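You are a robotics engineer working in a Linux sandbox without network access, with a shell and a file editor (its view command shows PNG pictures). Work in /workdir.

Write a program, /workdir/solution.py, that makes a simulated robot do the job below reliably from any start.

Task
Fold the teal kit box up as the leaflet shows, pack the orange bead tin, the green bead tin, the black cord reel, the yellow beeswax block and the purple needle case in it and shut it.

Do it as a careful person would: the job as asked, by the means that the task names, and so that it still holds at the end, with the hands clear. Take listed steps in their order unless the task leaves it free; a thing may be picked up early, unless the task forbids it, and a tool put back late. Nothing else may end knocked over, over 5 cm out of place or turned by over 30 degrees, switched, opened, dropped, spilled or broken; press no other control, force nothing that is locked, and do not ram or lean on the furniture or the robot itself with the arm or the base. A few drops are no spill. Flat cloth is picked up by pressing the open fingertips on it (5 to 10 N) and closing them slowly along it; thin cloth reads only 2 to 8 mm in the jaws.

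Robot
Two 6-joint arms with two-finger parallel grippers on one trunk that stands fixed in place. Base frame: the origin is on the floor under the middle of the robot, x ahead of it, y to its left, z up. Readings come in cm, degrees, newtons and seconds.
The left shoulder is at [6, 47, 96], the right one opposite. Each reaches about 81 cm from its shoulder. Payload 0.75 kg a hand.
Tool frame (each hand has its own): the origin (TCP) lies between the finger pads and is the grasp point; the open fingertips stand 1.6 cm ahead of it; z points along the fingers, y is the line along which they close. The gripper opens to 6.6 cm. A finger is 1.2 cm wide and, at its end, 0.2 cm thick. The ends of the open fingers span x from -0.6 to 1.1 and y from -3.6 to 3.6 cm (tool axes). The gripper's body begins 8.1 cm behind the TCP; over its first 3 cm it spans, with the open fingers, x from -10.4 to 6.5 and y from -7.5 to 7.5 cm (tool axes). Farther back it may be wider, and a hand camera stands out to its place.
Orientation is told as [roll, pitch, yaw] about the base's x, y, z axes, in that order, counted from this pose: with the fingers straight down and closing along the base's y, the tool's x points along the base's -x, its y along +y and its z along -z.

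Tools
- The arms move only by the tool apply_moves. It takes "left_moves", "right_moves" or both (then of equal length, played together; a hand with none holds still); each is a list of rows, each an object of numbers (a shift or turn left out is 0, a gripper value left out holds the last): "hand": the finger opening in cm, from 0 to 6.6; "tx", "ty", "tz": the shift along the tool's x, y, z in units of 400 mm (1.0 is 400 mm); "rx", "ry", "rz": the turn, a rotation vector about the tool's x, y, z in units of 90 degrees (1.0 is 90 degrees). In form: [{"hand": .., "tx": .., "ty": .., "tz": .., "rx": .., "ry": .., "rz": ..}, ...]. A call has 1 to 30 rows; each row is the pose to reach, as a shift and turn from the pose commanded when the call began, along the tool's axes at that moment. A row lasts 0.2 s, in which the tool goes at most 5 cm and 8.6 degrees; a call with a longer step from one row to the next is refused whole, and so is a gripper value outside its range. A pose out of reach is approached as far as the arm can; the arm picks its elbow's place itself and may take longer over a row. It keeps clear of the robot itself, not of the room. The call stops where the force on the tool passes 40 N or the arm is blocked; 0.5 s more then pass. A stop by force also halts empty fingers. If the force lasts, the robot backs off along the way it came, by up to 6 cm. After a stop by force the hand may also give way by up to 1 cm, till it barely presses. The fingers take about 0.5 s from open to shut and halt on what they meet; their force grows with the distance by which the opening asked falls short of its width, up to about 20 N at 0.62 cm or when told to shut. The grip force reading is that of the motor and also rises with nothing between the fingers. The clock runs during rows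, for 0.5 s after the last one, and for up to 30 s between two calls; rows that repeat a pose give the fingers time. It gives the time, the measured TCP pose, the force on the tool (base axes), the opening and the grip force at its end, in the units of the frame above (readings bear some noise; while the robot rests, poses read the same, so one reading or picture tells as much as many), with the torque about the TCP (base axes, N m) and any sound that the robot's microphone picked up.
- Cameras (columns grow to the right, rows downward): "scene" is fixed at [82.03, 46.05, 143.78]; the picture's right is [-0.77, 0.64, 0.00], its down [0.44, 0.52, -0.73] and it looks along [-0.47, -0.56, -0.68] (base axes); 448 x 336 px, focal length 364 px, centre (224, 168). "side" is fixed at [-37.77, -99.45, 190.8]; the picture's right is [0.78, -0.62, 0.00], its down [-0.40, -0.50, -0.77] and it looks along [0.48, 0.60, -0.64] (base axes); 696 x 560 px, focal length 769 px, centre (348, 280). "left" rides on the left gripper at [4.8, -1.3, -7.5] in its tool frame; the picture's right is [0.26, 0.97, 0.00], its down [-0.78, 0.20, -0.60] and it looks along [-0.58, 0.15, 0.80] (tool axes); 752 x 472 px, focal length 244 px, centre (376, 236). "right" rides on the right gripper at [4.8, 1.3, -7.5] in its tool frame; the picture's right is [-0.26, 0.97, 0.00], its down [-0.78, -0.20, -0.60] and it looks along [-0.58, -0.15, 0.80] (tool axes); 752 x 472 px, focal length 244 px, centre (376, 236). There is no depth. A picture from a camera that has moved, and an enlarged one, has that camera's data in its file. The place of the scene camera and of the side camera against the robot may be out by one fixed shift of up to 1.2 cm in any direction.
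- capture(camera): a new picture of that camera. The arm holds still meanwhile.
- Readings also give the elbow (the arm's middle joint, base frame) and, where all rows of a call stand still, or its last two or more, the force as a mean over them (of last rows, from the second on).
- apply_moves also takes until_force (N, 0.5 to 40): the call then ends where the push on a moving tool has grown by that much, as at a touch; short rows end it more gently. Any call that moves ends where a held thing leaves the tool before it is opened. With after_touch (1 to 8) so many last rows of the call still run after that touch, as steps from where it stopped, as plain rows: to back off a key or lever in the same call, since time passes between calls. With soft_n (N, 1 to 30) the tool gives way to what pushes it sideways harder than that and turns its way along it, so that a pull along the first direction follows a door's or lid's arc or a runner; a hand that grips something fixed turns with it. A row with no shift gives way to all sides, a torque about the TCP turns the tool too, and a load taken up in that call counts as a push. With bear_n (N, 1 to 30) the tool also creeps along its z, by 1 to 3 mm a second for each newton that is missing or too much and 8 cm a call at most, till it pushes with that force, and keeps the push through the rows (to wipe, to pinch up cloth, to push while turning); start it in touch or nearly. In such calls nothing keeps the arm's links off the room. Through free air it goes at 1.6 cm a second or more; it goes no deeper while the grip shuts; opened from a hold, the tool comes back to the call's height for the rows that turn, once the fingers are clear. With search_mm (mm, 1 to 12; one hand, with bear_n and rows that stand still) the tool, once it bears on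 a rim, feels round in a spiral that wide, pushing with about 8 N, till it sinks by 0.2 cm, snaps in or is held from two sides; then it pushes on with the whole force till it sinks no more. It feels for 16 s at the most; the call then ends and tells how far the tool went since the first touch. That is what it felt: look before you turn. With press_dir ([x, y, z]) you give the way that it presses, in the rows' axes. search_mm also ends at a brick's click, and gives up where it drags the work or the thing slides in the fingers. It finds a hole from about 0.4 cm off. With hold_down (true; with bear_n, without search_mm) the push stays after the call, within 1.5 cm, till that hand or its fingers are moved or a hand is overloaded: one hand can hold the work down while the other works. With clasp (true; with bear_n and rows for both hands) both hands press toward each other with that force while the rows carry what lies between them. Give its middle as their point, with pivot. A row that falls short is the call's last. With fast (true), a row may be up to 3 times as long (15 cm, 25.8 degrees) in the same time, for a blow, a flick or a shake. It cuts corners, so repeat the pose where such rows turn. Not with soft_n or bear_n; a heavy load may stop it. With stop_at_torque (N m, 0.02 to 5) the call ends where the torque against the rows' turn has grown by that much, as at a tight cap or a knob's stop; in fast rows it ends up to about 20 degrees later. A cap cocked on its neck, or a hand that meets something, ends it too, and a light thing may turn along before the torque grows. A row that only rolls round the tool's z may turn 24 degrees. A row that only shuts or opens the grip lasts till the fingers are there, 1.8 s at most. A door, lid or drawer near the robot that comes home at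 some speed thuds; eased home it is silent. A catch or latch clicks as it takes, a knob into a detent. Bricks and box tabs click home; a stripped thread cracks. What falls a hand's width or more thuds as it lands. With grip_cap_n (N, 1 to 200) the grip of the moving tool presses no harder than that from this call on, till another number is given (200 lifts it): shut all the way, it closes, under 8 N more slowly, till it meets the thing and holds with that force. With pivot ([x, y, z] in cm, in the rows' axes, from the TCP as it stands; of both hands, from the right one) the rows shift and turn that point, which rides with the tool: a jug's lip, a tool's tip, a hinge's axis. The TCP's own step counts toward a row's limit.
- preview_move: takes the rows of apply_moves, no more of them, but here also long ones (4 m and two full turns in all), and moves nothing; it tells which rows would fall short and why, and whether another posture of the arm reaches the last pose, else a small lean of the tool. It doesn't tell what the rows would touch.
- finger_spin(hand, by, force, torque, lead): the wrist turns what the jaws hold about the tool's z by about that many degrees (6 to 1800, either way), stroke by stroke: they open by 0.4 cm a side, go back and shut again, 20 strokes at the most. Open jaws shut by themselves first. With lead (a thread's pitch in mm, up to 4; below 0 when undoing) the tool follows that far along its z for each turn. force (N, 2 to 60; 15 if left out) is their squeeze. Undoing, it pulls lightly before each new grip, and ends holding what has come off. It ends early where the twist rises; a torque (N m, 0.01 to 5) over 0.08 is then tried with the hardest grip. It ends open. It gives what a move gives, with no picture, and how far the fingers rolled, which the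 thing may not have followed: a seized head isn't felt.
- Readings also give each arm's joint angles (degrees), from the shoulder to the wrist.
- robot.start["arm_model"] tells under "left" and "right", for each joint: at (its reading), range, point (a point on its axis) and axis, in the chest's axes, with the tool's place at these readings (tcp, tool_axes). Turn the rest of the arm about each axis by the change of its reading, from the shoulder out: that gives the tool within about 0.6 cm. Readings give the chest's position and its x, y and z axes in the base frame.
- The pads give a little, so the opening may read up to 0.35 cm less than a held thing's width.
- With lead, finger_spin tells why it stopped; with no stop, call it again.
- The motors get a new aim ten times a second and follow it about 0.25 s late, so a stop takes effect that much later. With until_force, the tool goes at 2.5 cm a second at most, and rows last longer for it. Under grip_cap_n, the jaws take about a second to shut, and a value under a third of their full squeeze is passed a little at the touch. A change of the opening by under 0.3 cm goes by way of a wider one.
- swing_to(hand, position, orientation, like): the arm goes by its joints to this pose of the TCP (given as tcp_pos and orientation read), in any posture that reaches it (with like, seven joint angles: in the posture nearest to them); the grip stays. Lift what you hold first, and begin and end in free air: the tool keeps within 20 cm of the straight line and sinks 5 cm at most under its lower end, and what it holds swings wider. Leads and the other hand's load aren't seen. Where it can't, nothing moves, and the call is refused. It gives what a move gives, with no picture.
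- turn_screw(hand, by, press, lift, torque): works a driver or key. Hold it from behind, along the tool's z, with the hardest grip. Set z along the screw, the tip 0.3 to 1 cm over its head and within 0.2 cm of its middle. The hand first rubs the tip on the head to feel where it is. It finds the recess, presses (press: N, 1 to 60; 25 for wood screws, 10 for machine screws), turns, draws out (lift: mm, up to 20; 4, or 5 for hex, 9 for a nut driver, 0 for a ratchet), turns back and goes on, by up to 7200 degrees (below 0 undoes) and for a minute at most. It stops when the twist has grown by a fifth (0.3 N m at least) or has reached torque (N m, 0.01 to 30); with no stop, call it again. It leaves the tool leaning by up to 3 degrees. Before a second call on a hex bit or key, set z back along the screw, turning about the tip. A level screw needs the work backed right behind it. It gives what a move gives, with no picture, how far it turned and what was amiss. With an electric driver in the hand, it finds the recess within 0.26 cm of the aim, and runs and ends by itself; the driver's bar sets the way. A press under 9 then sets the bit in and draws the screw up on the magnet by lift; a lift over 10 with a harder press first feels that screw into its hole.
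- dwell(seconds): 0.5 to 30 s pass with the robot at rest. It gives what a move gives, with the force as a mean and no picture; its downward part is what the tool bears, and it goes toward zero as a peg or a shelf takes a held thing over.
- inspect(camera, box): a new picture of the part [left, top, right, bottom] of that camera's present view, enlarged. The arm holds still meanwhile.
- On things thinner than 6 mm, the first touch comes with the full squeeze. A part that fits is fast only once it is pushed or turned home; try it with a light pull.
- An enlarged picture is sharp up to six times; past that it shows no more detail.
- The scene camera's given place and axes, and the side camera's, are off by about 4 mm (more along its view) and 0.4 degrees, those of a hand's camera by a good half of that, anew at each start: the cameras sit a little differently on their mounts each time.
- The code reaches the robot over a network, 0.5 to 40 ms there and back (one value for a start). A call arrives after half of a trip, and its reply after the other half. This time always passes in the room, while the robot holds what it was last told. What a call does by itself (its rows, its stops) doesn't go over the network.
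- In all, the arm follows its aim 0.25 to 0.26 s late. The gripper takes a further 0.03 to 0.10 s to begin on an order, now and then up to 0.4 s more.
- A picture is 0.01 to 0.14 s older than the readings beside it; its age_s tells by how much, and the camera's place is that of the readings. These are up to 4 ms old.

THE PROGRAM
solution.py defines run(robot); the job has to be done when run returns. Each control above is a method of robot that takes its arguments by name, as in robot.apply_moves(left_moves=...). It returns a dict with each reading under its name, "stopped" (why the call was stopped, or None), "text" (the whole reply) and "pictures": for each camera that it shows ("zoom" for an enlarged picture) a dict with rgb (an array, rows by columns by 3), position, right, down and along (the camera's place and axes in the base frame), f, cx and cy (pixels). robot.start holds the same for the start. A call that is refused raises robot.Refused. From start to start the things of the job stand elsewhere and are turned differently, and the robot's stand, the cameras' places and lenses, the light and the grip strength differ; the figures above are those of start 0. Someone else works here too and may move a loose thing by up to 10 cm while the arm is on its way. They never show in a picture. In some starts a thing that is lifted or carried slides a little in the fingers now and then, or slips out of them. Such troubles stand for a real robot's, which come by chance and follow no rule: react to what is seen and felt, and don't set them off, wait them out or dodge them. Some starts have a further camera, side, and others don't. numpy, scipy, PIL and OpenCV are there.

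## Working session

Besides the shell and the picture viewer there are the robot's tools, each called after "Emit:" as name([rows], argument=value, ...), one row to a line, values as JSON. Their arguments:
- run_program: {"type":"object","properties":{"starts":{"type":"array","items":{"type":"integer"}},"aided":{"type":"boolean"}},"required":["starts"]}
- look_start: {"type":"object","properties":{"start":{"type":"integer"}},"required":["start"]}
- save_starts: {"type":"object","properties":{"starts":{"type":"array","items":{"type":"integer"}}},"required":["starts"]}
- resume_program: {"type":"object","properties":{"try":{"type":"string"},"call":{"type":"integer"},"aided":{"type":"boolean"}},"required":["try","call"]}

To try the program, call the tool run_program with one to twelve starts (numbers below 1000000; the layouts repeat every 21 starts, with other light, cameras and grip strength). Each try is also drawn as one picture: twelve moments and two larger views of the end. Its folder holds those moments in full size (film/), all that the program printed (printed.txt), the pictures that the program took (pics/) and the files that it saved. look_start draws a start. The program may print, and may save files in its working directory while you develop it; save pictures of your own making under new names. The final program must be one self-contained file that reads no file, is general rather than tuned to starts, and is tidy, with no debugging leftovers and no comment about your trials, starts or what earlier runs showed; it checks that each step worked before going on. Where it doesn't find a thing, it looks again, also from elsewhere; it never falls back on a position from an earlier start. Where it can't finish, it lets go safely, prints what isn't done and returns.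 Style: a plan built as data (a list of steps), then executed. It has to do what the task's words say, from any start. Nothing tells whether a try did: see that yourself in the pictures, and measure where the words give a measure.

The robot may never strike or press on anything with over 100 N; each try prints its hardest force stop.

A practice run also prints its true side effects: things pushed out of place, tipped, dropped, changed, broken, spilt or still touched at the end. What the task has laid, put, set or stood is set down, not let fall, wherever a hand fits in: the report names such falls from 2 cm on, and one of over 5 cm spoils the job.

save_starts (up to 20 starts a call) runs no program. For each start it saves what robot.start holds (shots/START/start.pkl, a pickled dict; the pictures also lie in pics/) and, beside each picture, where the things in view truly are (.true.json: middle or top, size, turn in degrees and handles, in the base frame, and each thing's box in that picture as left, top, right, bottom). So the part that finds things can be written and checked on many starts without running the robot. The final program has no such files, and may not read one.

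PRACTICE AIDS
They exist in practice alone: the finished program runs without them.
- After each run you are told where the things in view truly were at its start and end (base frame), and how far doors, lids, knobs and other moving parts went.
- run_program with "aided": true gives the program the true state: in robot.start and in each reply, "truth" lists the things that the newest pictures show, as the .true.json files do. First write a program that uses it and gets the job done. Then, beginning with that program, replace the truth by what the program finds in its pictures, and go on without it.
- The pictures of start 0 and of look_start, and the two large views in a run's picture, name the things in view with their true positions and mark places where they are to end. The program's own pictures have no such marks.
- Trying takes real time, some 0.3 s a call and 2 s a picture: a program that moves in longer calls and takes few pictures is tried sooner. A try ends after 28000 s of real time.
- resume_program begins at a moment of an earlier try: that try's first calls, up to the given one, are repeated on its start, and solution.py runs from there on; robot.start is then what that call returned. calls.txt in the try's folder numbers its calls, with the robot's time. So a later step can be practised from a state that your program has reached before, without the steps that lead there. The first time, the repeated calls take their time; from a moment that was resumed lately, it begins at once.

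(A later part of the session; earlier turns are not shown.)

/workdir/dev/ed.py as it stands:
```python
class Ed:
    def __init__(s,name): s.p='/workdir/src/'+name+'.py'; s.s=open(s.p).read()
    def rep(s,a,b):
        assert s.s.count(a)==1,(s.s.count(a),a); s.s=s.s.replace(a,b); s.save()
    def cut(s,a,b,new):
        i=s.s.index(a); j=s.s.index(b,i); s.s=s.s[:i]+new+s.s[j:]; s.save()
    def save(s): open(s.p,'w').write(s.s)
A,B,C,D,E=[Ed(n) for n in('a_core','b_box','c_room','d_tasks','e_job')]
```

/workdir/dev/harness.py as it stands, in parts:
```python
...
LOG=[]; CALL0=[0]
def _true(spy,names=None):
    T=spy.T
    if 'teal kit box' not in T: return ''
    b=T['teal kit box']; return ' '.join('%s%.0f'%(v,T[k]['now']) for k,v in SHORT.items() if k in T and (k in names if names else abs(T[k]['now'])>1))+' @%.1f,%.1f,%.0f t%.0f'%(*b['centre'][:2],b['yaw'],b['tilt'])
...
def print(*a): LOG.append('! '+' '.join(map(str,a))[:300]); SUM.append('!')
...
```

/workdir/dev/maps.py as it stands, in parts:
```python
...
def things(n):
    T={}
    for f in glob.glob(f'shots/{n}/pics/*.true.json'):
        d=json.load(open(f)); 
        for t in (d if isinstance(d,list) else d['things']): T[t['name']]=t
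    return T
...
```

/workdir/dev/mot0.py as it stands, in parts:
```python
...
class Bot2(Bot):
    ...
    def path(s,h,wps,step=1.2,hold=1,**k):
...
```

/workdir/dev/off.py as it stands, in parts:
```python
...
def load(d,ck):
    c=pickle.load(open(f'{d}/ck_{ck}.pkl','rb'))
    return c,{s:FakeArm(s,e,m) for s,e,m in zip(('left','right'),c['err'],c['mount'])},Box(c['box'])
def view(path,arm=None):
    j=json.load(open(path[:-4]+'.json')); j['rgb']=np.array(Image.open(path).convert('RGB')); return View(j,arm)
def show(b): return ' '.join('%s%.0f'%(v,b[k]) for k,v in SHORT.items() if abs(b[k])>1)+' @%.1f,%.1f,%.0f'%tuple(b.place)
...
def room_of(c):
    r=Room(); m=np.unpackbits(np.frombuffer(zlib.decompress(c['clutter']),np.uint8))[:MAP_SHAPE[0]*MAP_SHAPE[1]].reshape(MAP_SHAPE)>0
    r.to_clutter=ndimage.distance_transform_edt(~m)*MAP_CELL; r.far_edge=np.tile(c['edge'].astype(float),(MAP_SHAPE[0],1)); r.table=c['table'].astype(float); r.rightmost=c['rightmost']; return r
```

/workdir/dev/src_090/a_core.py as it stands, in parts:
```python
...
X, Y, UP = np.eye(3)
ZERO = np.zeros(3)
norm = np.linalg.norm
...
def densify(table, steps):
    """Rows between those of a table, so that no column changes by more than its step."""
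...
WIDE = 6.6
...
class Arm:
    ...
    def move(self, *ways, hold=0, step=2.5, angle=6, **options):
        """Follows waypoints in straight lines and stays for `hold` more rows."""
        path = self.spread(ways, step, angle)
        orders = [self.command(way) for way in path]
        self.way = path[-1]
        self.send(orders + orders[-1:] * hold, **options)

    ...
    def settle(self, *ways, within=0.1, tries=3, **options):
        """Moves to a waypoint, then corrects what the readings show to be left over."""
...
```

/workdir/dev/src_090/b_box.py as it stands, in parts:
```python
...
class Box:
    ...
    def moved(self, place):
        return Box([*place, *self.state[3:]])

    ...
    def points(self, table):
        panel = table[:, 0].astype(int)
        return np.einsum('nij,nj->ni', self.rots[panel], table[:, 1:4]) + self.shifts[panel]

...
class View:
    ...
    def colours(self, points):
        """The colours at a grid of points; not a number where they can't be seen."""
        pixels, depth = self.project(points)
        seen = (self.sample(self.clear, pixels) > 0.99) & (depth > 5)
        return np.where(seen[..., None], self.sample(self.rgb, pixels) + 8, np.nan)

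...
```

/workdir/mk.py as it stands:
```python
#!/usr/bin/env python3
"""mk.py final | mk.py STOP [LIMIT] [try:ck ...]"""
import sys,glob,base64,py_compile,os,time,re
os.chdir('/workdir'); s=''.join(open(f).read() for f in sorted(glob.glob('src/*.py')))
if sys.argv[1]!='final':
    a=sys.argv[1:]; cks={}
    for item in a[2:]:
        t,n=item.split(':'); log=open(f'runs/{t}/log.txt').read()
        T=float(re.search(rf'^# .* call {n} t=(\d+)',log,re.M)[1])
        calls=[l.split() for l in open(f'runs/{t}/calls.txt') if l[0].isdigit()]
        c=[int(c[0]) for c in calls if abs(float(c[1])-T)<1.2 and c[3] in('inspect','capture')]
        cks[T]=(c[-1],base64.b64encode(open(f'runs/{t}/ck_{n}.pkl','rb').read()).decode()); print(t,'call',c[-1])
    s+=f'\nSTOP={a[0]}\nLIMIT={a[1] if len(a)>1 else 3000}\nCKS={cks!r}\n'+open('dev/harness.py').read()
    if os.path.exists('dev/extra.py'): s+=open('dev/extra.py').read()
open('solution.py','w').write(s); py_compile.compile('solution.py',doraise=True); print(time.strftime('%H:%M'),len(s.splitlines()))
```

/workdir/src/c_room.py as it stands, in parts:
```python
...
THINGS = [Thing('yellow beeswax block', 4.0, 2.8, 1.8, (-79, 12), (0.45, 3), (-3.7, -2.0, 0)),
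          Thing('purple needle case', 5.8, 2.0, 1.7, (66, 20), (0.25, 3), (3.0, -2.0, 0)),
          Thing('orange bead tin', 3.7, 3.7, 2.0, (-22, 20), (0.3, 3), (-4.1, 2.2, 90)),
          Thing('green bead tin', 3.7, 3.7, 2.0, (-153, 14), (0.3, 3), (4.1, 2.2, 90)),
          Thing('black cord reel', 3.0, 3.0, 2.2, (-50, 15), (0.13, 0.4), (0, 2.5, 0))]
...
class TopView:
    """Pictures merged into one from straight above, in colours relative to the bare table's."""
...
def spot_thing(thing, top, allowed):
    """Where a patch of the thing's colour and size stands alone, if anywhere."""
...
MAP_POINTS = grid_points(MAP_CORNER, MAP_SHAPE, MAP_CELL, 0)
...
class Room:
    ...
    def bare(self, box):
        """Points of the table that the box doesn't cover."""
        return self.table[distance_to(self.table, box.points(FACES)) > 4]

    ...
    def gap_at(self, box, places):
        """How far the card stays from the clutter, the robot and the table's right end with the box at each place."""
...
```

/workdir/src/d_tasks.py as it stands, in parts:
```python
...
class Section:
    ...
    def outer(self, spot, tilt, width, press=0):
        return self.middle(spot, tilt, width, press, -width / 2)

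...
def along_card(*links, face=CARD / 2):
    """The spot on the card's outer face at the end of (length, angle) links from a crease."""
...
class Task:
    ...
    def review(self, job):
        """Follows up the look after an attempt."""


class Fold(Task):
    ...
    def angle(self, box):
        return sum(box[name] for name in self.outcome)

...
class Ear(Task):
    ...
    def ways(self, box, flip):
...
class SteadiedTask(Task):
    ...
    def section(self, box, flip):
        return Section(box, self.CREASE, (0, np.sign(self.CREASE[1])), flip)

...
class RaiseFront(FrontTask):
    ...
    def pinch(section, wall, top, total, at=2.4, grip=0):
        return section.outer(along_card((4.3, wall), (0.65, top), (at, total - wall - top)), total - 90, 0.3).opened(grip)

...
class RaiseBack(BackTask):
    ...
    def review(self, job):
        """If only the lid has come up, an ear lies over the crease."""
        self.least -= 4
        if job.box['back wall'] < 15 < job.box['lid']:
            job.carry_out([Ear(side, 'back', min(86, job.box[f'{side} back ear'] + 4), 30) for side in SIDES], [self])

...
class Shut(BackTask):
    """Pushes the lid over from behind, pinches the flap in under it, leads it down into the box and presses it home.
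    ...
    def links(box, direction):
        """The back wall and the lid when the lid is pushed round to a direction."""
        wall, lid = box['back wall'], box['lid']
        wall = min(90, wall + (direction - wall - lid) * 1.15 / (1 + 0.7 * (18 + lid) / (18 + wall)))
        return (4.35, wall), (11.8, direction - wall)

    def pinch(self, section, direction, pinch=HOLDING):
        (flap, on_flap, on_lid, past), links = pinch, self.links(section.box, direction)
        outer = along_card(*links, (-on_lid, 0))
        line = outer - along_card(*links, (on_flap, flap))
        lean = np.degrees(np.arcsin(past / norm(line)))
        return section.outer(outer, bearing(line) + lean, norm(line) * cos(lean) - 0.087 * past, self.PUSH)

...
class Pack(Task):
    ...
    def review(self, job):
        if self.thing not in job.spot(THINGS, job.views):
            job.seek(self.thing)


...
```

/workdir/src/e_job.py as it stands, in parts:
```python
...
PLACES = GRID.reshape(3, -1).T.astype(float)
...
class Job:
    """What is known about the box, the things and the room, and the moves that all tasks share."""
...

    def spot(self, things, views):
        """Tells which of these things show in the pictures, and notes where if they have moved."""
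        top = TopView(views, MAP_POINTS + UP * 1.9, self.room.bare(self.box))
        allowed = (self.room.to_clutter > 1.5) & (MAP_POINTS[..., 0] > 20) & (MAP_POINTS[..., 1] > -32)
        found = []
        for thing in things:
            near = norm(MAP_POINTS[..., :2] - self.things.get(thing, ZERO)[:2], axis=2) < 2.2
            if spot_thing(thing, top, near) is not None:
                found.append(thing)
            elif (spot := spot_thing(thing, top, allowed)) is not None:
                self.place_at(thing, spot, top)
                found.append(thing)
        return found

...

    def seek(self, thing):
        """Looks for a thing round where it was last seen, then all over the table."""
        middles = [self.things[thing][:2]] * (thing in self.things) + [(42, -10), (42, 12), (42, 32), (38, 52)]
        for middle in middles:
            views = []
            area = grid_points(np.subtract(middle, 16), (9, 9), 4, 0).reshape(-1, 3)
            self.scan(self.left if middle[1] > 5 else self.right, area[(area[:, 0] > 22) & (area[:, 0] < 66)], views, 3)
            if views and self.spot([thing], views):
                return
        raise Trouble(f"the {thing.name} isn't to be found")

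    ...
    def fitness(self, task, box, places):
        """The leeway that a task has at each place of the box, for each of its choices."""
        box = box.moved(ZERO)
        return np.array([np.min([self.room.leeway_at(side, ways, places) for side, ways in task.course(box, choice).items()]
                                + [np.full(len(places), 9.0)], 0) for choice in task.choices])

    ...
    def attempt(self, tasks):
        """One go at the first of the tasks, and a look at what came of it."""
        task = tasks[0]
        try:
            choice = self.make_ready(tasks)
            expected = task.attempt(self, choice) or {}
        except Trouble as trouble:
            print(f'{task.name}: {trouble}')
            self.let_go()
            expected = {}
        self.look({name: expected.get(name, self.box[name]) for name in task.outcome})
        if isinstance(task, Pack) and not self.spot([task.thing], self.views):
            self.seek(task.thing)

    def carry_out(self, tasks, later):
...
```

```bash
cd /workdir && PYTHONPATH=dev python3 - <<'E'
from ed import *
E.cut('    def spot(self, things, views):','    def seek(self, thing):','''    def spot(self, things, views, slack=0):
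        """Tells which of these things show in the pictures, and notes where if they are more than `slack` off."""
        top = TopView(views, MAP_POINTS + UP * 1.9, self.room.bare(self.box))
        allowed = (self.room.to_clutter > 1.5) & (MAP_POINTS[..., 0] > 20) & (MAP_POINTS[..., 1] > -32)
        spots = {thing: spot for thing in things if (spot := spot_thing(thing, top, allowed)) is not None}
        for thing, spot in spots.items():
            if norm(spot - self.things.get(thing, ZERO)[:2]) > slack:
                like = top.like(thing) * (norm(top.points[..., :2] - spot, axis=2) < thing.radius + 0.3)
                offsets = (top.points[..., :2] - spot) @ [1, 1j]
                self.things[thing] = np.array([*spot, np.degrees(np.angle(np.sum(like * offsets ** 2))) / 2])
        return list(spots)

''')
E.rep('''        if isinstance(task, Pack) and not self.spot([task.thing], self.views):
            self.seek(task.thing)
''','''        task.review(self)
''')
D.rep('''        if self.thing not in job.spot(THINGS, job.views):
''','''        if self.thing not in job.spot({self.thing, *filter(job.inside, THINGS)}, job.views, 2.2):
''')
E
cat > dev/extra.py <<'E'
_n2=Job.note
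def _note2(s,*v):
    if v[0] in('over','lead','pressed') or v[0]=='bend' and isinstance(s.cur,Shut):
        r=s.robot.capture(camera='right'); cv2.imwrite('r%d.png'%s.robot.n,r['pictures']['right']['rgb'][::,::,::-1])
    if v[0] in('roll','upright','narrow'):
        v=(*v[:2],_true(s.robot,['left side','left front ear','right side','right front ear']).split('@')[0],*v[2:])
    if v[0] in('lead','home','pressed'):
        v=(*v,_true(s.robot,['left wing','right wing']).split('@')[0])
    _n2(s,*v)
Job.note=_note2
_w=Shut.work
def _work(s,job,section):
    tip=int(job.robot.start['right_tcp_pos'][0]*100)%3==0 and job.box['lid']<16
    for k in ('STEEP','PUSH','FIRST','BENDING'): s.__dict__.pop(k,None)
    if tip: s.STEEP,s.PUSH,s.FIRST,s.BENDING=93,3.5,(2.8,1.7,0),((90,2.8,2.2,0),(112,2.7,2.6,0),Shut.HOLDING)
    LOG.append('variant '+('tip' if tip else 'edge'))
    return _w(s,job,section)
Shut.work=_work
E
cat dev/smoke.py | head -60; cat /tmp/ck.sh; cat dev/off.py
```

```text
"""smoke.py ck.pkl... : kinematic mock, every task succeeds"""
import sys,glob,pickle,zlib,time,traceback
exec(''.join(open(f).read() for f in sorted(glob.glob('/workdir/src/*.py'))))
START=pickle.load(open('/workdir/shots/0/start.pkl','rb'))
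def _b(x,y,z): return np.mgrid[x[0]:x[1]:7j,y[0]:y[1]:11j,z[0]:z[1]:7j].reshape(3,-1).T
HP=np.concatenate([_b((-2.7,1.9),(-7.6,7.6),(-9.9,-7.1)),_b((1.9,6.6),(-3.3,3.3),(-10,-6.8)),_b((-11.9,-2.7),(-2.7,2.7),(-13.6,-9.2)),_b((-4.3,2.5),(-3.5,3.5),(-23,-9.9)),_b((-1,1),(-4,4),(-7,1.6))])
class Mock:
    class Refused(Exception): pass
    def __init__(s):
        s.start=START; s.rep={k:v for k,v in START.items() if k!='pictures'}; s.rep['stopped']=None; s.n=0; s.t=0; s.held=0.2
        s.pose={h:(np.array(START[h+'_tcp_pos']),Rotation.from_euler('xyz',START[h+'_orientation'],degrees=True).as_matrix()@FINGERS_DOWN) for h in SHOULDER}
    def out(s):
        s.n+=1
        for h,(p,R) in s.pose.items(): s.rep[h+'_tcp_pos']=p.tolist(); s.rep[h+'_orientation']=Rotation.from_matrix(R@FINGERS_DOWN).as_euler('xyz',degrees=True).tolist()
        return dict(s.rep)
    def swing_to(s,hand,position,orientation,like):
        s.pose[hand]=np.array(position),Rotation.from_euler('xyz',orientation,degrees=True).as_matrix()@FINGERS_DOWN; s.t+=2; return s.out()
    def dwell(s,seconds): s.t+=seconds; return s.out()
    def apply_moves(s,**k):
        for h in SHOULDER:
            rows=k.get(h+'_moves')
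            if rows:
                assert len(rows)<=30; p,R=s.pose[h]; s.t+=.5+.2*len(rows)
                for r in rows:
                    assert np.isfinite(list(r.values())).all()
                    s.pose[h]=p+R@[r['tx'],r['ty'],r['tz']]*40,R@turn(np.array([r['rx'],r['ry'],r['rz']])*90)
                    if 'hand' in r: s.rep[h+'_gripper_width']=r['hand'] or (6 if k.get('bear_n') else s.held); s.rep[h+'_gripper_force']=10; s.rep['heard']='click'
                    room=J.room.leeway(h,*s.pose[h])[0]
                    if isinstance(J.cur,SteadiedTask):
                        a,b=[p_+HP@R_.T for p_,R_ in s.pose.values()]; d=KDTree(a).query(b)[0].min(); GAP[J.cur.name]=round(min(GAP.get(J.cur.name,99),float(d)),1)
                    if room<WORST.get(J.cur.name,(9,))[0]: WORST[J.cur.name]=(round(float(room),1),h)
        return s.out()
def look(s,expected=None,arm=None):
    s.box=s.box.folded({**(expected or {})}); s.robot.t+=4
    lo=Lookouts(s.left,s.room,s.box,[s.box.origin],(30,37),(0,17,32)); s.visit(lo,-lo.effort-lo.sights[:,2]); s.left.move(s.left.way.opened(WIDE))
Job.look=look; Job.shoot=lambda s,a,p=None:None; Job.spot=lambda s,t,v:True
measure_thing=lambda thing,view,near,bare:(setattr(J.robot,'held',thing.width),J.things[thing].copy())[1]
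def note(s,*v):
    if v[0] in('route','aside'): OUT.append(' '.join(str(np.round(x,1)) if not isinstance(x,str) else x for x in v))
Job.note=note; FrontTask.PRESS=BackTask.PRESS=0.01
_att=Job.attempt
def att(s,tasks):
    s.cur=tasks[0]; s.robot.held=.9 if isinstance(s.cur,RollOver) else .2; _att(s,tasks); OUT.append(tasks[0].name)
Job.attempt=att
for f in sys.argv[1:]:
    c=pickle.load(open(f,'rb')); WORST={}; GAP={}; OUT=[]; J=job=Job(Mock()); plan=make_plan(); t0=time.time()
    job.box=Box(c['box']); job.things={t:c['things'][t.name] for t in THINGS}; job.room.rightmost=c['rightmost']
    m=np.unpackbits(np.frombuffer(zlib.decompress(c['clutter']),np.uint8))[:MAP_SHAPE[0]*MAP_SHAPE[1]].reshape(MAP_SHAPE)>0
    job.room.to_clutter=ndimage.distance_transform_edt(~m)*MAP_CELL; job.room.far_edge=np.tile(c['edge'].astype(float),(MAP_SHAPE[0],1)); job.room.table=c['table'].astype(float)
    del plan[:max(0,len(plan)-c['step'])]
    try:
        while plan: job.carry_out(plan[0][1],[t for _,ts in plan[1:] for t in ts]); plan.pop(0)
    except Exception: OUT.append(traceback.format_exc()[-600:])
    print(f,np.round(c['box'][:3]),'|'.join(OUT),{k:v for k,v in WORST.items() if v[0]<0},GAP,'calls',job.robot.n,'t %.0f cpu %.0f'%(job.robot.t,time.time()-t0),'\n')
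for s in 0 1 2 3 4 9; do ls runs/083_start$s/ck_*.pkl | sort -t_ -k3 -n | head -1; done
"""offline helpers: load(run,start,ck) -> job-like; view(path)"""
import sys,glob,pickle,zlib,time,json,os
from PIL import Image
exec(''.join(open(f).read() for f in sorted(glob.glob('/workdir/src/*.py'))))
SHORT=dict(zip(NAMES[1:],'FW WT IW BW LID FL LS LF LB LW RS RF RB RW'.split())); LONG={v:k for k,v in SHORT.items()}
class FakeArm:
    def __init__(s,side,err,mount): s.side,s.errors,s.mount=side,err,mount
def load(d,ck):
    c=pickle.load(open(f'{d}/ck_{ck}.pkl','rb'))
    return c,{s:FakeArm(s,e,m) for s,e,m in zip(('left','right'),c['err'],c['mount'])},Box(c['box'])
def view(path,arm=None):
    j=json.load(open(path[:-4]+'.json')); j['rgb']=np.array(Image.open(path).convert('RGB')); return View(j,arm)
def show(b): return ' '.join('%s%.0f'%(v,b[k]) for k,v in SHORT.items() if abs(b[k])>1)+' @%.1f,%.1f,%.0f'%tuple(b.place)
def draw(v,box,name,r=0.13):
    im=v.rgb.clip(0,255).astype(np.uint8).copy(); m=v.match(box,r); px=v.project(box.points(EDGES[m.index]))[0]
    for p,f in zip(px,m.found): cv2.circle(im,tuple(np.int32(p+.5)),2,(255,255,0) if f else (255,0,0),-1)
    Image.fromarray(im).save(name)
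def st(box,s): return box.folded({LONG[k]:float(v) for k,v in re.findall(r'([A-Z]+)(-?\d+)',s)})
def room_of(c):
    r=Room(); m=np.unpackbits(np.frombuffer(zlib.decompress(c['clutter']),np.uint8))[:MAP_SHAPE[0]*MAP_SHAPE[1]].reshape(MAP_SHAPE)>0
    r.to_clutter=ndimage.distance_transform_edt(~m)*MAP_CELL; r.far_edge=np.tile(c['edge'].astype(float),(MAP_SHAPE[0],1)); r.table=c['table'].astype(float); r.rightmost=c['rightmost']; return r
```

```bash
cd /workdir && sed -i 's/Job.spot=lambda s,t,v:True/Job.spot=lambda s,t,v,k=0:list(t)/' dev/smoke.py && cat > /tmp/t1.py <<'E'
exec(open('/workdir/dev/off.py').read())
import os
d='/workdir/runs/090_start0'
c,arms,box=load(d,704); room=room_of(c); print(show(box))
t=Shut(); sec=t.section(box.moved(ZERO),1)
for variant in (0,1):
    if variant: t.STEEP,t.PUSH,t.FIRST,t.BENDING=93,3.5,(2.8,1.7,0),((90,2.8,2.2,0),(112,2.7,2.6,0),Shut.HOLDING)
    P=densify([(50,*t.FIRST),*t.BENDING],(4,0.17,0.2,0.17)); ways=[t.pinch(sec,t.STEEP,p) for p in P]
    n=ways[-1].grip-.15; g=n+np.round((np.minimum.accumulate([w.grip for w in ways])-n-.05)/.32)*.32
    for p,w,gg in list(zip(P,ways,g))[::2]+[(P[-1],ways[-1],g[-1])]: print(np.round(p,1),'tilt %.0f w %.2f g %.2f'%(np.degrees(np.arcsin(w.rot[:,2]@sec.out)),w.grip,gg))
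    class J: pass
    j=Job.__new__(Job); j.room=room
    f=j.fitness(t,box,PLACES).max(0); f=np.minimum(f,room.gap_at(box,PLACES)+.5); print('feasible',(f>0.8).sum(),f.max(),PLACES[f.argmax()])
E
python3 /tmp/t1.py; python3 dev/smoke.py $(bash /tmp/ck.sh | head -1); ls runs/090_start2/ck_* | tr '\n' ' '; ls runs/090_start2/pics | tail -12
```

```text
FW90 WT83 IW96 BW40 FL51 LS90 LF90 LB87 LW99 RS90 RF90 RB86 RW97 @33.9,18.8,0
[50.   3.6  2.7  0.9] tilt -42 w 5.69 g 5.68
[58.   3.6  2.7  0.9] tilt -37 w 5.54 g 5.36
[66.   3.6  2.8  1. ] tilt -32 w 5.35 g 5.36
[74.   3.6  2.8  1. ] tilt -27 w 5.13 g 5.04
[82.   3.6  2.9  1.1] tilt -21 w 4.88 g 4.72
[90.   3.6  2.9  1.1] tilt -16 w 4.60 g 4.40
[98.   3.6  2.9  1.1] tilt -10 w 4.28 g 4.08
[106.    3.6   3.    1.2] tilt -4 w 3.94 g 3.76
[114.    3.6   3.    1.2] tilt 3 w 3.57 g 3.44
[115.5   3.6   3.    0.9] tilt -1 w 3.61 g 3.44
[117.    3.6   3.    0.6] tilt -4 w 3.62 g 3.44
[118.5   3.6   3.    0.3] tilt -8 w 3.61 g 3.44
[120.    3.6   3.    0. ] tilt -12 w 3.58 g 3.44
[120.5   3.3   2.9   0. ] tilt -14 w 3.32 g 3.12
[121.    3.    2.8   0. ] tilt -17 w 3.08 g 3.12
[121.5   2.6   2.7   0. ] tilt -21 w 2.85 g 2.80
[122.    2.3   2.6   0. ] tilt -25 w 2.63 g 2.48
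[122.    2.3   2.6   0. ] tilt -25 w 2.63 g 2.48
feasible 111 2.573738802321958 [34. 16.  0.]
[50.   2.8  1.7  0. ] tilt -56 w 4.22 g 4.08
[58.   2.8  1.8  0. ] tilt -51 w 4.19 g 4.08
[66.   2.8  1.9  0. ] tilt -47 w 4.12 g 4.08
[74.   2.8  2.   0. ] tilt -43 w 4.03 g 4.08
[82.   2.8  2.1  0. ] tilt -39 w 3.91 g 3.76
[90.   2.8  2.2  0. ] tilt -36 w 3.76 g 3.76
[97.3  2.8  2.3  0. ] tilt -33 w 3.59 g 3.44
[104.7   2.7   2.5   0. ] tilt -31 w 3.41 g 3.44
[112.    2.7   2.6   0. ] tilt -30 w 3.20 g 3.12
[118.7   2.4   2.6   0. ] tilt -31 w 2.81 g 2.80
[122.    2.3   2.6   0. ] tilt -32 w 2.63 g 2.48
feasible 108 2.573738802321958 [34. 16.  0.]
runs/083_start0/ck_42.pkl [39.  0. 15.] route [42. 14. 50.] 3.1 18.0 1|left side|left side|left side|left side|right side|right side|right side|right side|left front ear|right front ear|left back ear|right back ear|route [ 40.  14. 140.] 3.9 12.3 1|wall top|wall top|wall top|wall top|front wall|inner wall|route [52. 16. 80.] 3.4 9.9 1|left wing|left wing|left wing|left wing|right wing|right wing|right wing|right wing|route [ 56.  22. 120.] 3.0 6.6 1|flap|flap|route [34. 20.  0.] 0.9 19.8 1|back wall|yellow beeswax block|yellow beeswax block|purple needle case|purple needle case|orange bead tin|orange bead tin|green bead tin|green bead tin|black cord reel|black cord reel|lid {} {'front wall': 0.8, 'inner wall': 0.9, 'back wall': 2.8, 'lid': 0.5} calls 697 t 1381 cpu 14 

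runs/090_start2/ck_111.pkl runs/090_start2/ck_123.pkl runs/090_start2/ck_135.pkl runs/090_start2/ck_148.pkl runs/090_start2/ck_171.pkl runs/090_start2/ck_181.pkl runs/090_start2/ck_193.pkl runs/090_start2/ck_206.pkl runs/090_start2/ck_216.pkl runs/090_start2/ck_225.pkl runs/090_start2/ck_234.pkl runs/090_start2/ck_244.pkl runs/090_start2/ck_254.pkl runs/090_start2/ck_264.pkl runs/090_start2/ck_275.pkl runs/090_start2/ck_305.pkl runs/090_start2/ck_322.pkl runs/090_start2/ck_334.pkl runs/090_start2/ck_398.pkl runs/090_start2/ck_42.pkl runs/090_start2/ck_435.pkl runs/090_start2/ck_466.pkl runs/090_start2/ck_476.pkl runs/090_start2/ck_488.pkl runs/090_start2/ck_508.pkl runs/090_start2/ck_520.pkl runs/090_start2/ck_54.pkl runs/090_start2/ck_542.pkl runs/090_start2/ck_554.pkl runs/090_start2/ck_622.pkl runs/090_start2/ck_640.pkl runs/090_start2/ck_661.pkl runs/090_start2/ck_716.pkl runs/090_start2/ck_75.pkl runs/090_start2/ck_774.pkl runs/090_start2/ck_830.pkl runs/090_start2/ck_885.pkl runs/090_start2/ck_940.pkl 982_right.json
982_right.png
984_right.json
984_right.png
987_left.json
987_left.png
990_right.json
990_right.png
992_right.json
992_right.png
994_right.json
994_right.png
```

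```bash
cd /workdir && cat >> dev/extra.py <<'E'
_bf=Shut.bend_flap
def _bend(s,job,section,direction):
    if 'FIRST' in s.__dict__:
        spot=along_card(*s.links(section.box,direction),(-1.7,0))
        job.left.settle(section.outer(spot,-56,WIDE),within=0.2,tries=1); job.left.move(section.outer(spot,-56,5.6),section.outer(spot,-56,4.8),hold=1)
    return _bf(s,job,section,direction)
Shut.bend_flap=_bend
E
cat > /tmp/t2.py <<'E'
exec(open('/workdir/dev/off.py').read())
for s,ck,lo in ((2,716,690),(3,622,0),(9,0,0),(7,0,0)):
    d=f'/workdir/runs/090_start{s}'
    cks=sorted(int(f.split('_')[-1][:-4]) for f in glob.glob(d+'/ck_*.pkl'))
    ck=ck or cks[-3]
    if ck not in cks: ck=min(cks,key=lambda k:abs(k-ck))
    c,arms,box=load(d,ck); room=room_of(c); print(s,ck,show(box),{k[:3]:np.round(v[:2],1).tolist() for k,v in c['things'].items()})
    pics=sorted(glob.glob(d+'/pics/*_*.png'),key=lambda p:int(os.path.basename(p).split('_')[0]))
    pics=[p for p in pics if abs(int(os.path.basename(p).split('_')[0])-ck)<45 and 'scene' not in p][:10]
    for p in pics:
        j=json.load(open(p[:-4]+'.json')); side='right' if 'right' in p else 'left'
        v=view(p,arms[side]); t=v.colours(room.bare(box)[None])[0]; t=t[np.isfinite(t[:,0])]; r=t[:,0]/t[:,1]
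        top=TopView([v],MAP_POINTS+UP*1.9,room.bare(box)); allowed=(room.to_clutter>1.5)&(MAP_POINTS[...,0]>20)&(MAP_POINTS[...,1]>-32)
        print('  ',os.path.basename(p),len(r),np.round(np.percentile(r,[10,30,50,70,90]),2) if len(r) else '',{t.name[:3]:np.round(q,1).tolist() for t in THINGS if (q:=spot_thing(t,top,allowed)) is not None})
E
python3 /tmp/t2.py 2>&1 | cut -c1-230
```

```text
2 716 FW90 WT83 IW96 BW40 LID1 FL48 LS90 LF90 LB85 LW98 RS90 RF90 RB88 RW95 @36.2,13.8,-9 {'yel': [32.2, 12.4], 'pur': [31.1, 2.5], 'ora': [29.0, -5.5], 'gre': [54.5, -5.5], 'bla': [40.6, 1.6]}
   675_zoom.png 546 [1.05 1.05 1.06 1.06 1.07] {'yel': [31.2, -0.7], 'ora': [28.8, -4.8], 'gre': [52.8, -4.6], 'bla': [40.8, 2.2]}
   677_zoom.png 301 [1.05 1.05 1.06 1.06 1.1 ] {'yel': [32.4, 0.1], 'pur': [43.9, -4.7], 'bla': [40.8, 0.6]}
   679_left.png 353 [1.03 1.06 1.06 1.07 1.08] {'yel': [31.5, -0.5], 'pur': [42.8, -4.7], 'ora': [29.0, -4.8], 'gre': [55.1, -5.6]}
   696_zoom.png 508 [0.54 1.05 1.06 1.06 1.07] {'yel': [32.0, 12.6], 'bla': [61.4, 51.8]}
   700_right.png 321 [1.07 1.07 1.07 1.07 1.08] {'pur': [43.8, -5.1], 'gre': [55.3, -5.0], 'bla': [40.3, 1.7]}
   717_zoom.png 511 [1.05 1.05 1.06 1.06 1.07] {'yel': [32.3, 12.3], 'pur': [31.0, 2.5], 'gre': [52.4, -4.1]}
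   719_left.png 750 [0.52 0.54 0.56 1.06 1.06] {'yel': [32.1, 12.5], 'pur': [30.8, 1.2], 'bla': [62.7, 48.1]}
   722_right.png 655 [0.54 1.06 1.07 1.07 1.08] {'yel': [32.6, 12.9], 'pur': [32.0, 2.7], 'ora': [29.3, -5.2], 'gre': [55.0, -5.1], 'bla': [41.1, 1.9]}
   724_right.png 591 [1.02 1.07 1.07 1.08 1.1 ] {'yel': [32.4, 12.6], 'pur': [30.2, 0.5], 'ora': [29.5, -5.6], 'bla': [41.2, 1.6]}
   726_right.png 879 [0.55 1.06 1.07 1.07 1.08] {'yel': [32.2, 12.8], 'pur': [31.7, 2.7], 'ora': [29.0, -5.5], 'gre': [54.8, -5.3], 'bla': [40.7, 1.7]}
3 628 FW90 WT83 IW96 BW41 FL52 LS90 LF90 LB86 LW100 RS90 RF90 RB86 RW99 @36.1,6.3,-40 {'yel': [28.6, -6.0], 'pur': [58.2, -10.0], 'ora': [35.3, -17.4], 'gre': [43.2, -15.7], 'bla': [27.8, -24.1]}
   587_right.png 448 [1.04 1.04 1.05 1.05 1.06] {'yel': [58.9, -24.2], 'pur': [59.3, -11.7], 'ora': [34.1, -16.2], 'gre': [42.3, -14.8], 'bla': [26.4, -23.5]}
   603_zoom.png 338 [0.54 1.06 1.06 1.07 1.07] {'yel': [28.6, -6.3]}
   605_left.png 494 [0.52 0.54 1.06 1.07 1.07] {'yel': [28.9, -7.2], 'ora': [35.1, -16.9]}
   608_right.png 478 [1.04 1.05 1.05 1.05 1.06] {'yel': [29.0, -7.0], 'pur': [55.6, -10.6], 'gre': [43.8, -15.7], 'bla': [27.8, -23.8]}
   625_zoom.png 338 [0.54 1.06 1.06 1.07 1.07] {'yel': [28.5, -6.1]}
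   627_left.png 484 [0.52 0.54 1.06 1.07 1.07] {'yel': [28.6, -7.0], 'ora': [35.4, -17.1]}
   630_right.png 178 [1.03 1.04 1.05 1.06 1.07] {'yel': [29.1, -6.7], 'bla': [27.9, -24.3]}
   648_zoom.png 337 [0.54 1.06 1.06 1.07 1.07] {'yel': [28.7, -5.9]}
   650_left.png 489 [0.52 0.54 1.06 1.06 1.07] {'yel': [28.9, -7.0], 'ora': [35.1, -16.9], 'bla': [42.8, 35.4]}
   653_right.png 174 [1.03 1.04 1.06 1.06 1.08] {'yel': [29.2, -6.6], 'bla': [27.9, -24.3]}
9 792 FW90 WT83 IW96 BW47 LID38 FL55 LS90 LF90 LB86 LW99 RS90 RF90 RB87 RW98 @38.4,6.4,-39 {'yel': [34.6, 7.1], 'pur': [39.6, 2.8], 'ora': [36.3, 9.8], 'gre': [42.8, 5.2], 'bla': [39.8, 8.4]}
   756_zoom.png 435 [0.55 0.59 1.12 1.13 1.13] {'yel': [33.9, 6.6], 'pur': [39.2, 2.5], 'ora': [36.0, 9.5], 'gre': [42.6, 5.1]}
   758_zoom.png 487 [1.1  1.11 1.12 1.12 1.13] {'yel': [34.0, 6.0], 'pur': [39.6, 2.6], 'ora': [35.7, 9.1], 'gre': [42.5, 4.7]}
   762_right.png 187 [1.1  1.11 1.11 1.12 1.12] {'bla': [46.6, -20.7]}
   781_zoom.png 440 [0.55 0.59 1.12 1.13 1.13] {'yel': [33.9, 6.6], 'pur': [39.2, 2.6], 'ora': [36.1, 9.5], 'gre': [42.7, 5.0], 'bla': [28.8, -3.6]}
   783_zoom.png 486 [1.1  1.11 1.12 1.12 1.13] {'yel': [34.0, 6.0], 'pur': [39.6, 2.4], 'ora': [35.7, 9.1], 'gre': [42.5, 4.7], 'bla': [28.6, -4.1]}
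   785_left.png 433 [0.6  1.12 1.12 1.13 1.13] {'yel': [34.5, 6.9], 'pur': [37.6, 4.0], 'ora': [35.9, 9.4], 'bla': [28.9, -3.7]}
   800_zoom.png 445 [0.56 0.59 1.12 1.13 1.13] {'yel': [33.9, 6.6], 'pur': [39.2, 2.5], 'ora': [36.1, 9.5], 'gre': [42.8, 5.0], 'bla': [39.6, 8.1]}
   815_right.png 710 [0.52 0.55 0.6  1.07 1.12] {'yel': [34.4, 7.0], 'pur': [39.8, 2.4], 'gre': [43.4, 5.6], 'bla': [40.0, 9.1]}
   826_right.png 715 [0.52 0.55 0.62 1.08 1.12] {'yel': [34.4, 6.9], 'pur': [39.8, 2.4], 'gre': [43.3, 5.6], 'bla': [40.1, 9.1]}
   835_right.png 716 [0.52 0.56 0.63 1.08 1.12] {'yel': [34.4, 7.0], 'pur': [39.8, 2.5], 'gre': [43.3, 5.6], 'bla': [40.1, 9.1]}
7 811 FW90 WT83 IW96 BW36 FL53 LS90 LF90 LB85 LW99 RS90 RF90 RB86 RW98 @41.7,8.1,-18 {'yel': [37.5, 7.8], 'pur': [44.1, 5.2], 'ora': [38.6, 12.1], 'gre': [46.2, 8.5], 'bla': [34.0, -1.4]}
   776_zoom.png 549 [0.76 1.06 1.07 1.07 1.08] {'ora': [29.0, 16.4], 'gre': [56.5, -1.7], 'bla': [43.5, 48.2]}
   778_zoom.png 412 [1.05 1.06 1.07 1.07 1.08] {'ora': [29.1, 16.0], 'gre': [56.8, -3.0]}
   792_right.png 393 [0.46 0.48 0.52 1.03 1.05] {'yel': [41.5, -4.3], 'ora': [28.8, 16.2], 'bla': [24.6, 30.1]}
   799_zoom.png 386 [0.56 1.06 1.06 1.07 1.08] {'ora': [29.0, 16.0], 'gre': [56.7, -2.4]}
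   801_zoom.png 596 [1.06 1.06 1.07 1.07 1.19] {'yel': [41.4, -3.5], 'pur': [30.7, -0.4], 'ora': [30.2, 16.9], 'gre': [56.0, -0.8], 'bla': [34.0, -1.5]}
   803_left.png 300 [1.06 1.06 1.07 1.07 1.08] {'yel': [41.2, -3.9], 'gre': [57.5, -2.7]}
   818_zoom.png 478 [0.69 1.06 1.07 1.07 1.08] {'yel': [36.8, 8.0], 'ora': [29.0, 16.2], 'gre': [56.6, -2.4], 'bla': [23.8, 23.9]}
   820_left.png 220 [1.06 1.07 1.07 1.09 1.24] {'pur': [28.9, -1.5], 'ora': [29.0, 16.0], 'bla': [34.0, -1.4]}
   835_zoom.png 303 [0.56 1.06 1.06 1.07 1.08] {'yel': [36.8, 8.2], 'pur': [43.3, 5.5], 'ora': [29.0, 16.3], 'bla': [33.9, -1.1]}
   838_left.png 145 [1.05 1.06 1.06 1.07 1.11] {'yel': [36.8, 8.2], 'pur': [42.0, 6.2], 'ora': [29.0, 16.2]}
```

```bash
cd /workdir && ./mk.py 13 2600 && python3 -c "import ast;ast.parse(open('solution.py').read())" && python3 - <<'E'
import pickle
for s in range(20):
    st=pickle.load(open(f'/workdir/shots/{s}/start.pkl','rb')); print(s,int(st['right_tcp_pos'][0]*100)%3==0,end='; ')
E
```

```text
06:30 2187
0 False; 1 False; 2 True; 3 False; 4 False; 5 False; 6 False; 7 False; 8 False; 9 False; 10 False; 11 False; 12 True; 13 True; 14 True; 15 False; 16 True; 17 False; 18 False; 19 False; 
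```

Emit:
run_program(starts=[0,1,2,3,4,5,6,8,10,12,13,14], aided=true)

```text
start 0: the program ran to its end; ended at 1317 s after 790 calls; force stops 0; side effects: none; picture: runs/091_start0/film.png
truly, at the start (base frame, cm): teal kit box middle [37.9, 0.2, 74.1], turned 14.0 degrees; orange bead tin middle [43.3, -22.2, 75.0], turned -88.0 degrees; teal kit box inside top [37.8, 0.3, 74.3], turned 14.0 degrees; green bead tin middle [33.0, -22.5, 75.0], turned 96.0 degrees; black cord reel middle [53.1, -14.1, 75.1], turned 121.0 degrees; yellow beeswax block middle [50.8, -20.9, 74.9], turned -136.0 degrees; purple needle case middle [59.8, -14.3, 74.8], turned 33.0 degrees; teal kit box back wall middle [35.8, 8.5, 74.1], turned to -0.0 degrees (shut 90.0, open 0.0); teal kit box lid middle [33.8, 16.3, 74.1], turned to -0.0 degrees (shut 90.0, open 0.0); teal kit box left back ear middle [25.3, 5.7, 74.1], turned to 0.0 degrees (shut 90.0, open 0.0); teal kit box left lid wing middle [24.2, 14.1, 74.1], turned to 0.0 degrees (shut 90.0, open 0.0); teal kit box right back ear middle [46.2, 11.1, 74.1], turned to 0.0 degrees (shut 90.0, open 0.0); teal kit box left side middle [27.4, -2.5, 74.1], turned to 0.0 degrees (shut 90.0, open 0.0); teal kit box right lid wing middle [43.2, 19.0, 74.1], turned to 0.0 degrees (shut 90.0, open 0.0); teal kit box right side middle [48.4, 2.8, 74.1], turned to 0.0 degrees (shut 90.0, open 0.0); teal kit box lid flap middle [31.9, 23.6, 74.1], turned to 0.0 degrees (shut 90.0, open 0.0)
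truly, at the end (base frame, cm): teal kit box middle [34.1, 20.5, 74.1], turned 1.0 degrees; orange bead tin middle [30.1, 22.3, 75.3], turned -21.0 degrees; teal kit box inside top [34.1, 20.7, 74.3], turned 1.0 degrees; green bead tin middle [38.3, 21.8, 75.3], turned 87.0 degrees; black cord reel middle [34.0, 22.5, 75.4], turned 131.0 degrees; yellow beeswax block middle [30.6, 18.4, 75.2], turned 179.0 degrees; purple needle case middle [37.0, 18.0, 75.1], turned 1.0 degrees; teal kit box lid flap middle [34.1, 26.5, 90.6], turned to -0.5 degrees (shut 90.0, open 0.0); teal kit box lid middle [34.0, 28.2, 83.2], turned to 52.7 degrees (shut 90.0, open 0.0); teal kit box right lid wing middle [42.0, 26.7, 83.1], turned to 97.4 degrees (shut 90.0, open 0.0); teal kit box left lid wing middle [26.1, 26.6, 83.1], turned to 98.7 degrees (shut 90.0, open 0.0); teal kit box wall top middle [34.2, 14.4, 78.4], turned to 94.1 degrees (shut 90.0, open 0.0); teal kit box inner wall middle [34.2, 14.8, 76.3], turned to 84.9 degrees (shut 90.0, open 0.0); teal kit box front wall middle [34.2, 14.1, 76.3], turned to 89.3 degrees (shut 90.0, open 0.0); teal kit box right side middle [42.8, 20.6, 76.3], turned to 90.2 degrees (shut 90.0, open 0.0); teal kit box right back ear middle [40.3, 26.8, 76.3], turned to 87.1 degrees (shut 90.0, open 0.0)
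truly, parts that move: teal kit box back wall turns from 90 (shut) to 0 (open) degrees: -0 at the start, -0.3 to 33.8 on the way, 32.1 at the end; teal kit box lid turns from 90 (shut) to 0 (open) degrees: -0 at the start, -0.5 to 91.1 on the way, 52.7 at the end; teal kit box left back ear turns from 90 (shut) to 0 (open) degrees: 0 at the start, -24.6 to 141 on the way, 84.2 at the end; teal kit box left lid wing turns from 90 (shut) to 0 (open) degrees: 0 at the start, 0 to 172 on the way, 98.7 at the end; teal kit box right back ear turns from 90 (shut) to 0 (open) degrees: 0 at the start, -28.7 to 147 on the way, 87.1 at the end; teal kit box left side turns from 90 (shut) to 0 (open) degrees: 0 at the start, 0 to 145.3 on the way, 89.7 at the end; teal kit box right lid wing turns from 90 (shut) to 0 (open) degrees: 0 at the start, 0 to 172 on the way, 97.4 at the end; teal kit box right side turns from 90 (shut) to 0 (open) degrees: 0 at the start, 0 to 146.9 on the way, 90.2 at the end
LS22 LS23 LS68 LS83 RS20 RS64 RS84 LF80 RF79 LB85 RB87 WT7 WT19 WT30 WT43 WT60 FW29 IW96 LW36 LW68 LW100 RW39 RW67 RW97 FL34 FL53 BW24 BW32 yellow- yellow+ purple- purple+ orange- orange+ ! green- green- green+ black- black+ LID80 | calls 790 t 1317 real 1532 cpu 29

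start 1: the program ran to its end; ended at 1510 s after 951 calls; force stops 1, the hardest at 40 N; side effects: none; picture: runs/091_start1/film.png
truly, at the start (base frame, cm): teal kit box middle [31.9, 10.4, 74.1], turned -104.0 degrees; orange bead tin middle [30.4, -9.5, 75.0], turned -111.0 degrees; teal kit box inside top [32.1, 10.3, 74.3], turned -104.0 degrees; green bead tin middle [55.3, -7.0, 75.0], turned -37.0 degrees; black cord reel middle [32.2, -19.2, 75.1], turned 147.0 degrees; yellow beeswax block middle [44.5, -14.8, 74.9], turned 66.0 degrees; purple needle case middle [53.3, -18.5, 74.8], turned -16.0 degrees; teal kit box left side middle [34.5, 20.9, 74.1], turned to 0.0 degrees (shut 90.0, open 0.0); teal kit box back wall middle [40.3, 8.4, 74.1], turned to -0.0 degrees (shut 90.0, open 0.0); teal kit box front wall middle [23.6, 12.4, 74.1], turned to -0.0 degrees (shut 90.0, open 0.0); teal kit box left back ear middle [42.7, 18.9, 74.1], turned to 0.0 degrees (shut 90.0, open 0.0); teal kit box wall top middle [21.2, 13.0, 74.1], turned to -0.0 degrees (shut 90.0, open 0.0); teal kit box left front ear middle [25.9, 22.9, 74.1], turned to -0.0 degrees (shut 90.0, open 0.0); teal kit box right side middle [29.4, -0.2, 74.1], turned to 0.0 degrees (shut 90.0, open 0.0); teal kit box inner wall middle [18.8, 13.5, 74.1], turned to -0.0 degrees (shut 90.0, open 0.0); teal kit box right back ear middle [37.7, -2.1, 74.1], turned to 0.0 degrees (shut 90.0, open 0.0)
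truly, at the end (base frame, cm): teal kit box middle [34.4, 15.5, 74.1], turned 0.0 degrees; orange bead tin middle [30.3, 17.2, 75.3], turned -41.0 degrees; teal kit box inside top [34.4, 15.7, 74.3], turned 0.0 degrees; green bead tin middle [38.5, 16.8, 75.3], turned 11.0 degrees; black cord reel middle [34.1, 18.2, 75.4], turned 77.0 degrees; yellow beeswax block middle [30.5, 13.6, 75.2], turned 179.0 degrees; purple needle case middle [37.5, 13.4, 75.1], turned 0.0 degrees; teal kit box lid flap middle [34.4, 25.6, 90.9], turned to -3.5 degrees (shut 90.0, open 0.0); teal kit box left lid wing middle [26.4, 23.5, 83.7], turned to 96.0 degrees (shut 90.0, open 0.0); teal kit box lid middle [34.4, 25.1, 83.3], turned to 37.2 degrees (shut 90.0, open 0.0); teal kit box right lid wing middle [42.5, 23.6, 83.7], turned to 93.4 degrees (shut 90.0, open 0.0); teal kit box wall top middle [34.5, 9.4, 78.4], turned to 93.1 degrees (shut 90.0, open 0.0); teal kit box left back ear middle [28.2, 21.7, 76.3], turned to 86.6 degrees (shut 90.0, open 0.0); teal kit box left side middle [25.8, 15.5, 76.3], turned to 89.6 degrees (shut 90.0, open 0.0); teal kit box left front ear middle [28.5, 9.4, 76.3], turned to 89.5 degrees (shut 90.0, open 0.0); teal kit box back wall middle [34.4, 23.4, 75.8], turned to 49.6 degrees (shut 90.0, open 0.0)
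truly, parts that move: teal kit box left side turns from 90 (shut) to 0 (open) degrees: 0 at the start, 0 to 144.7 on the way, 89.6 at the end; teal kit box back wall turns from 90 (shut) to 0 (open) degrees: -0 at the start, -0.3 to 75.8 on the way, 49.6 at the end; teal kit box front wall turns from 90 (shut) to 0 (open) degrees: -0 at the start, -0.3 to 92.7 on the way, 89.3 at the end; teal kit box left back ear turns from 90 (shut) to 0 (open) degrees: 0 at the start, -24.9 to 146.6 on the way, 86.6 at the end; teal kit box wall top turns from 90 (shut) to 0 (open) degrees: -0 at the start, -0.1 to 100.9 on the way, 93.1 at the end; teal kit box left front ear turns from 90 (shut) to 0 (open) degrees: -0 at the start, -24.9 to 142.9 on the way, 89.5 at the end; teal kit box right side turns from 90 (shut) to 0 (open) degrees: 0 at the start, 0 to 142.1 on the way, 89.6 at the end; teal kit box inner wall turns from 90 (shut) to 0 (open) degrees: -0 at the start, -3.2 to 106.8 on the way, 86 at the end
LS29 LS68 LS84 RS19 RS69 RS79 RS83 LF79 RF77 LB87 RB87 WT9 WT21 WT18 WT31 WT50 FW29 IW96 LW36 LW67 LW99 RW36 RW68 RW98 FL37 FL56 BW38 yellow+ purple+ orange+ green+ black- black+ ! LID34 ! LID35 ! LID39 ! LID39 ! LID40 TROUBLE the lid doesn't stay as it should | calls 951 t 1510 real 1762 cpu 32

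start 2: the program ran to its end; ended at 1628 s after 903 calls; force stops 6, the hardest at 52 N; side effects: none; picture: runs/091_start2/film.png
truly, at the start (base frame, cm): teal kit box middle [54.6, 20.0, 74.1], turned -4.0 degrees; orange bead tin middle [29.2, 11.8, 75.0], turned -96.0 degrees; teal kit box inside top [54.6, 20.1, 74.3], turned -4.0 degrees; green bead tin middle [53.6, -4.0, 75.0], turned -1.0 degrees; black cord reel middle [39.8, 2.6, 75.1], turned -77.0 degrees; yellow beeswax block middle [33.5, -2.6, 74.9], turned 101.0 degrees; purple needle case middle [43.0, -4.3, 74.8], turned 33.0 degrees; teal kit box left front ear middle [43.2, 11.9, 74.1], turned to -0.0 degrees (shut 90.0, open 0.0); teal kit box inner wall middle [53.6, 6.5, 74.1], turned to 0.0 degrees (shut 90.0, open 0.0); teal kit box left side middle [43.8, 20.7, 74.1], turned to 0.0 degrees (shut 90.0, open 0.0); teal kit box wall top middle [53.8, 8.9, 74.1], turned to 0.0 degrees (shut 90.0, open 0.0); teal kit box left back ear middle [44.4, 29.2, 74.1], turned to 0.0 degrees (shut 90.0, open 0.0); teal kit box front wall middle [54.0, 11.4, 74.1], turned to -0.0 degrees (shut 90.0, open 0.0); teal kit box left lid wing middle [46.0, 37.5, 74.1], turned to 0.0 degrees (shut 90.0, open 0.0); teal kit box back wall middle [55.1, 28.5, 74.1], turned to -0.0 degrees (shut 90.0, open 0.0); teal kit box right front ear middle [64.7, 10.4, 74.1], turned to -0.0 degrees (shut 90.0, open 0.0)
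truly, at the end (base frame, cm): teal kit box middle [36.8, 14.2, 74.1], turned -8.0 degrees; orange bead tin middle [30.5, 3.1, 75.0], turned -102.0 degrees; teal kit box inside top [36.8, 14.4, 74.3], turned -8.0 degrees; green bead tin middle [53.6, -4.0, 75.0], turned -1.0 degrees; black cord reel middle [50.5, 10.7, 75.1], turned -49.0 degrees; yellow beeswax block middle [32.8, 12.8, 75.2], turned -11.0 degrees; purple needle case middle [37.9, -2.3, 74.8], turned 47.0 degrees; teal kit box lid flap middle [39.4, 32.2, 86.5], turned to 45.3 degrees (shut 90.0, open 0.0); teal kit box left lid wing middle [30.8, 28.5, 81.8], turned to 98.9 degrees (shut 90.0, open 0.0); teal kit box lid middle [38.8, 28.3, 80.5], turned to 17.6 degrees (shut 90.0, open 0.0); teal kit box right lid wing middle [46.4, 26.3, 81.8], turned to 103.4 degrees (shut 90.0, open 0.0); teal kit box left back ear middle [31.5, 21.4, 76.3], turned to 81.7 degrees (shut 90.0, open 0.0); teal kit box wall top middle [36.0, 8.2, 78.5], turned to 82.2 degrees (shut 90.0, open 0.0); teal kit box back wall middle [38.0, 22.4, 75.2], turned to 29.1 degrees (shut 90.0, open 0.0); teal kit box left side middle [28.2, 15.4, 76.3], turned to 88.6 degrees (shut 90.0, open 0.0); teal kit box right back ear middle [43.8, 19.4, 76.3], turned to 88.0 degrees (shut 90.0, open 0.0)
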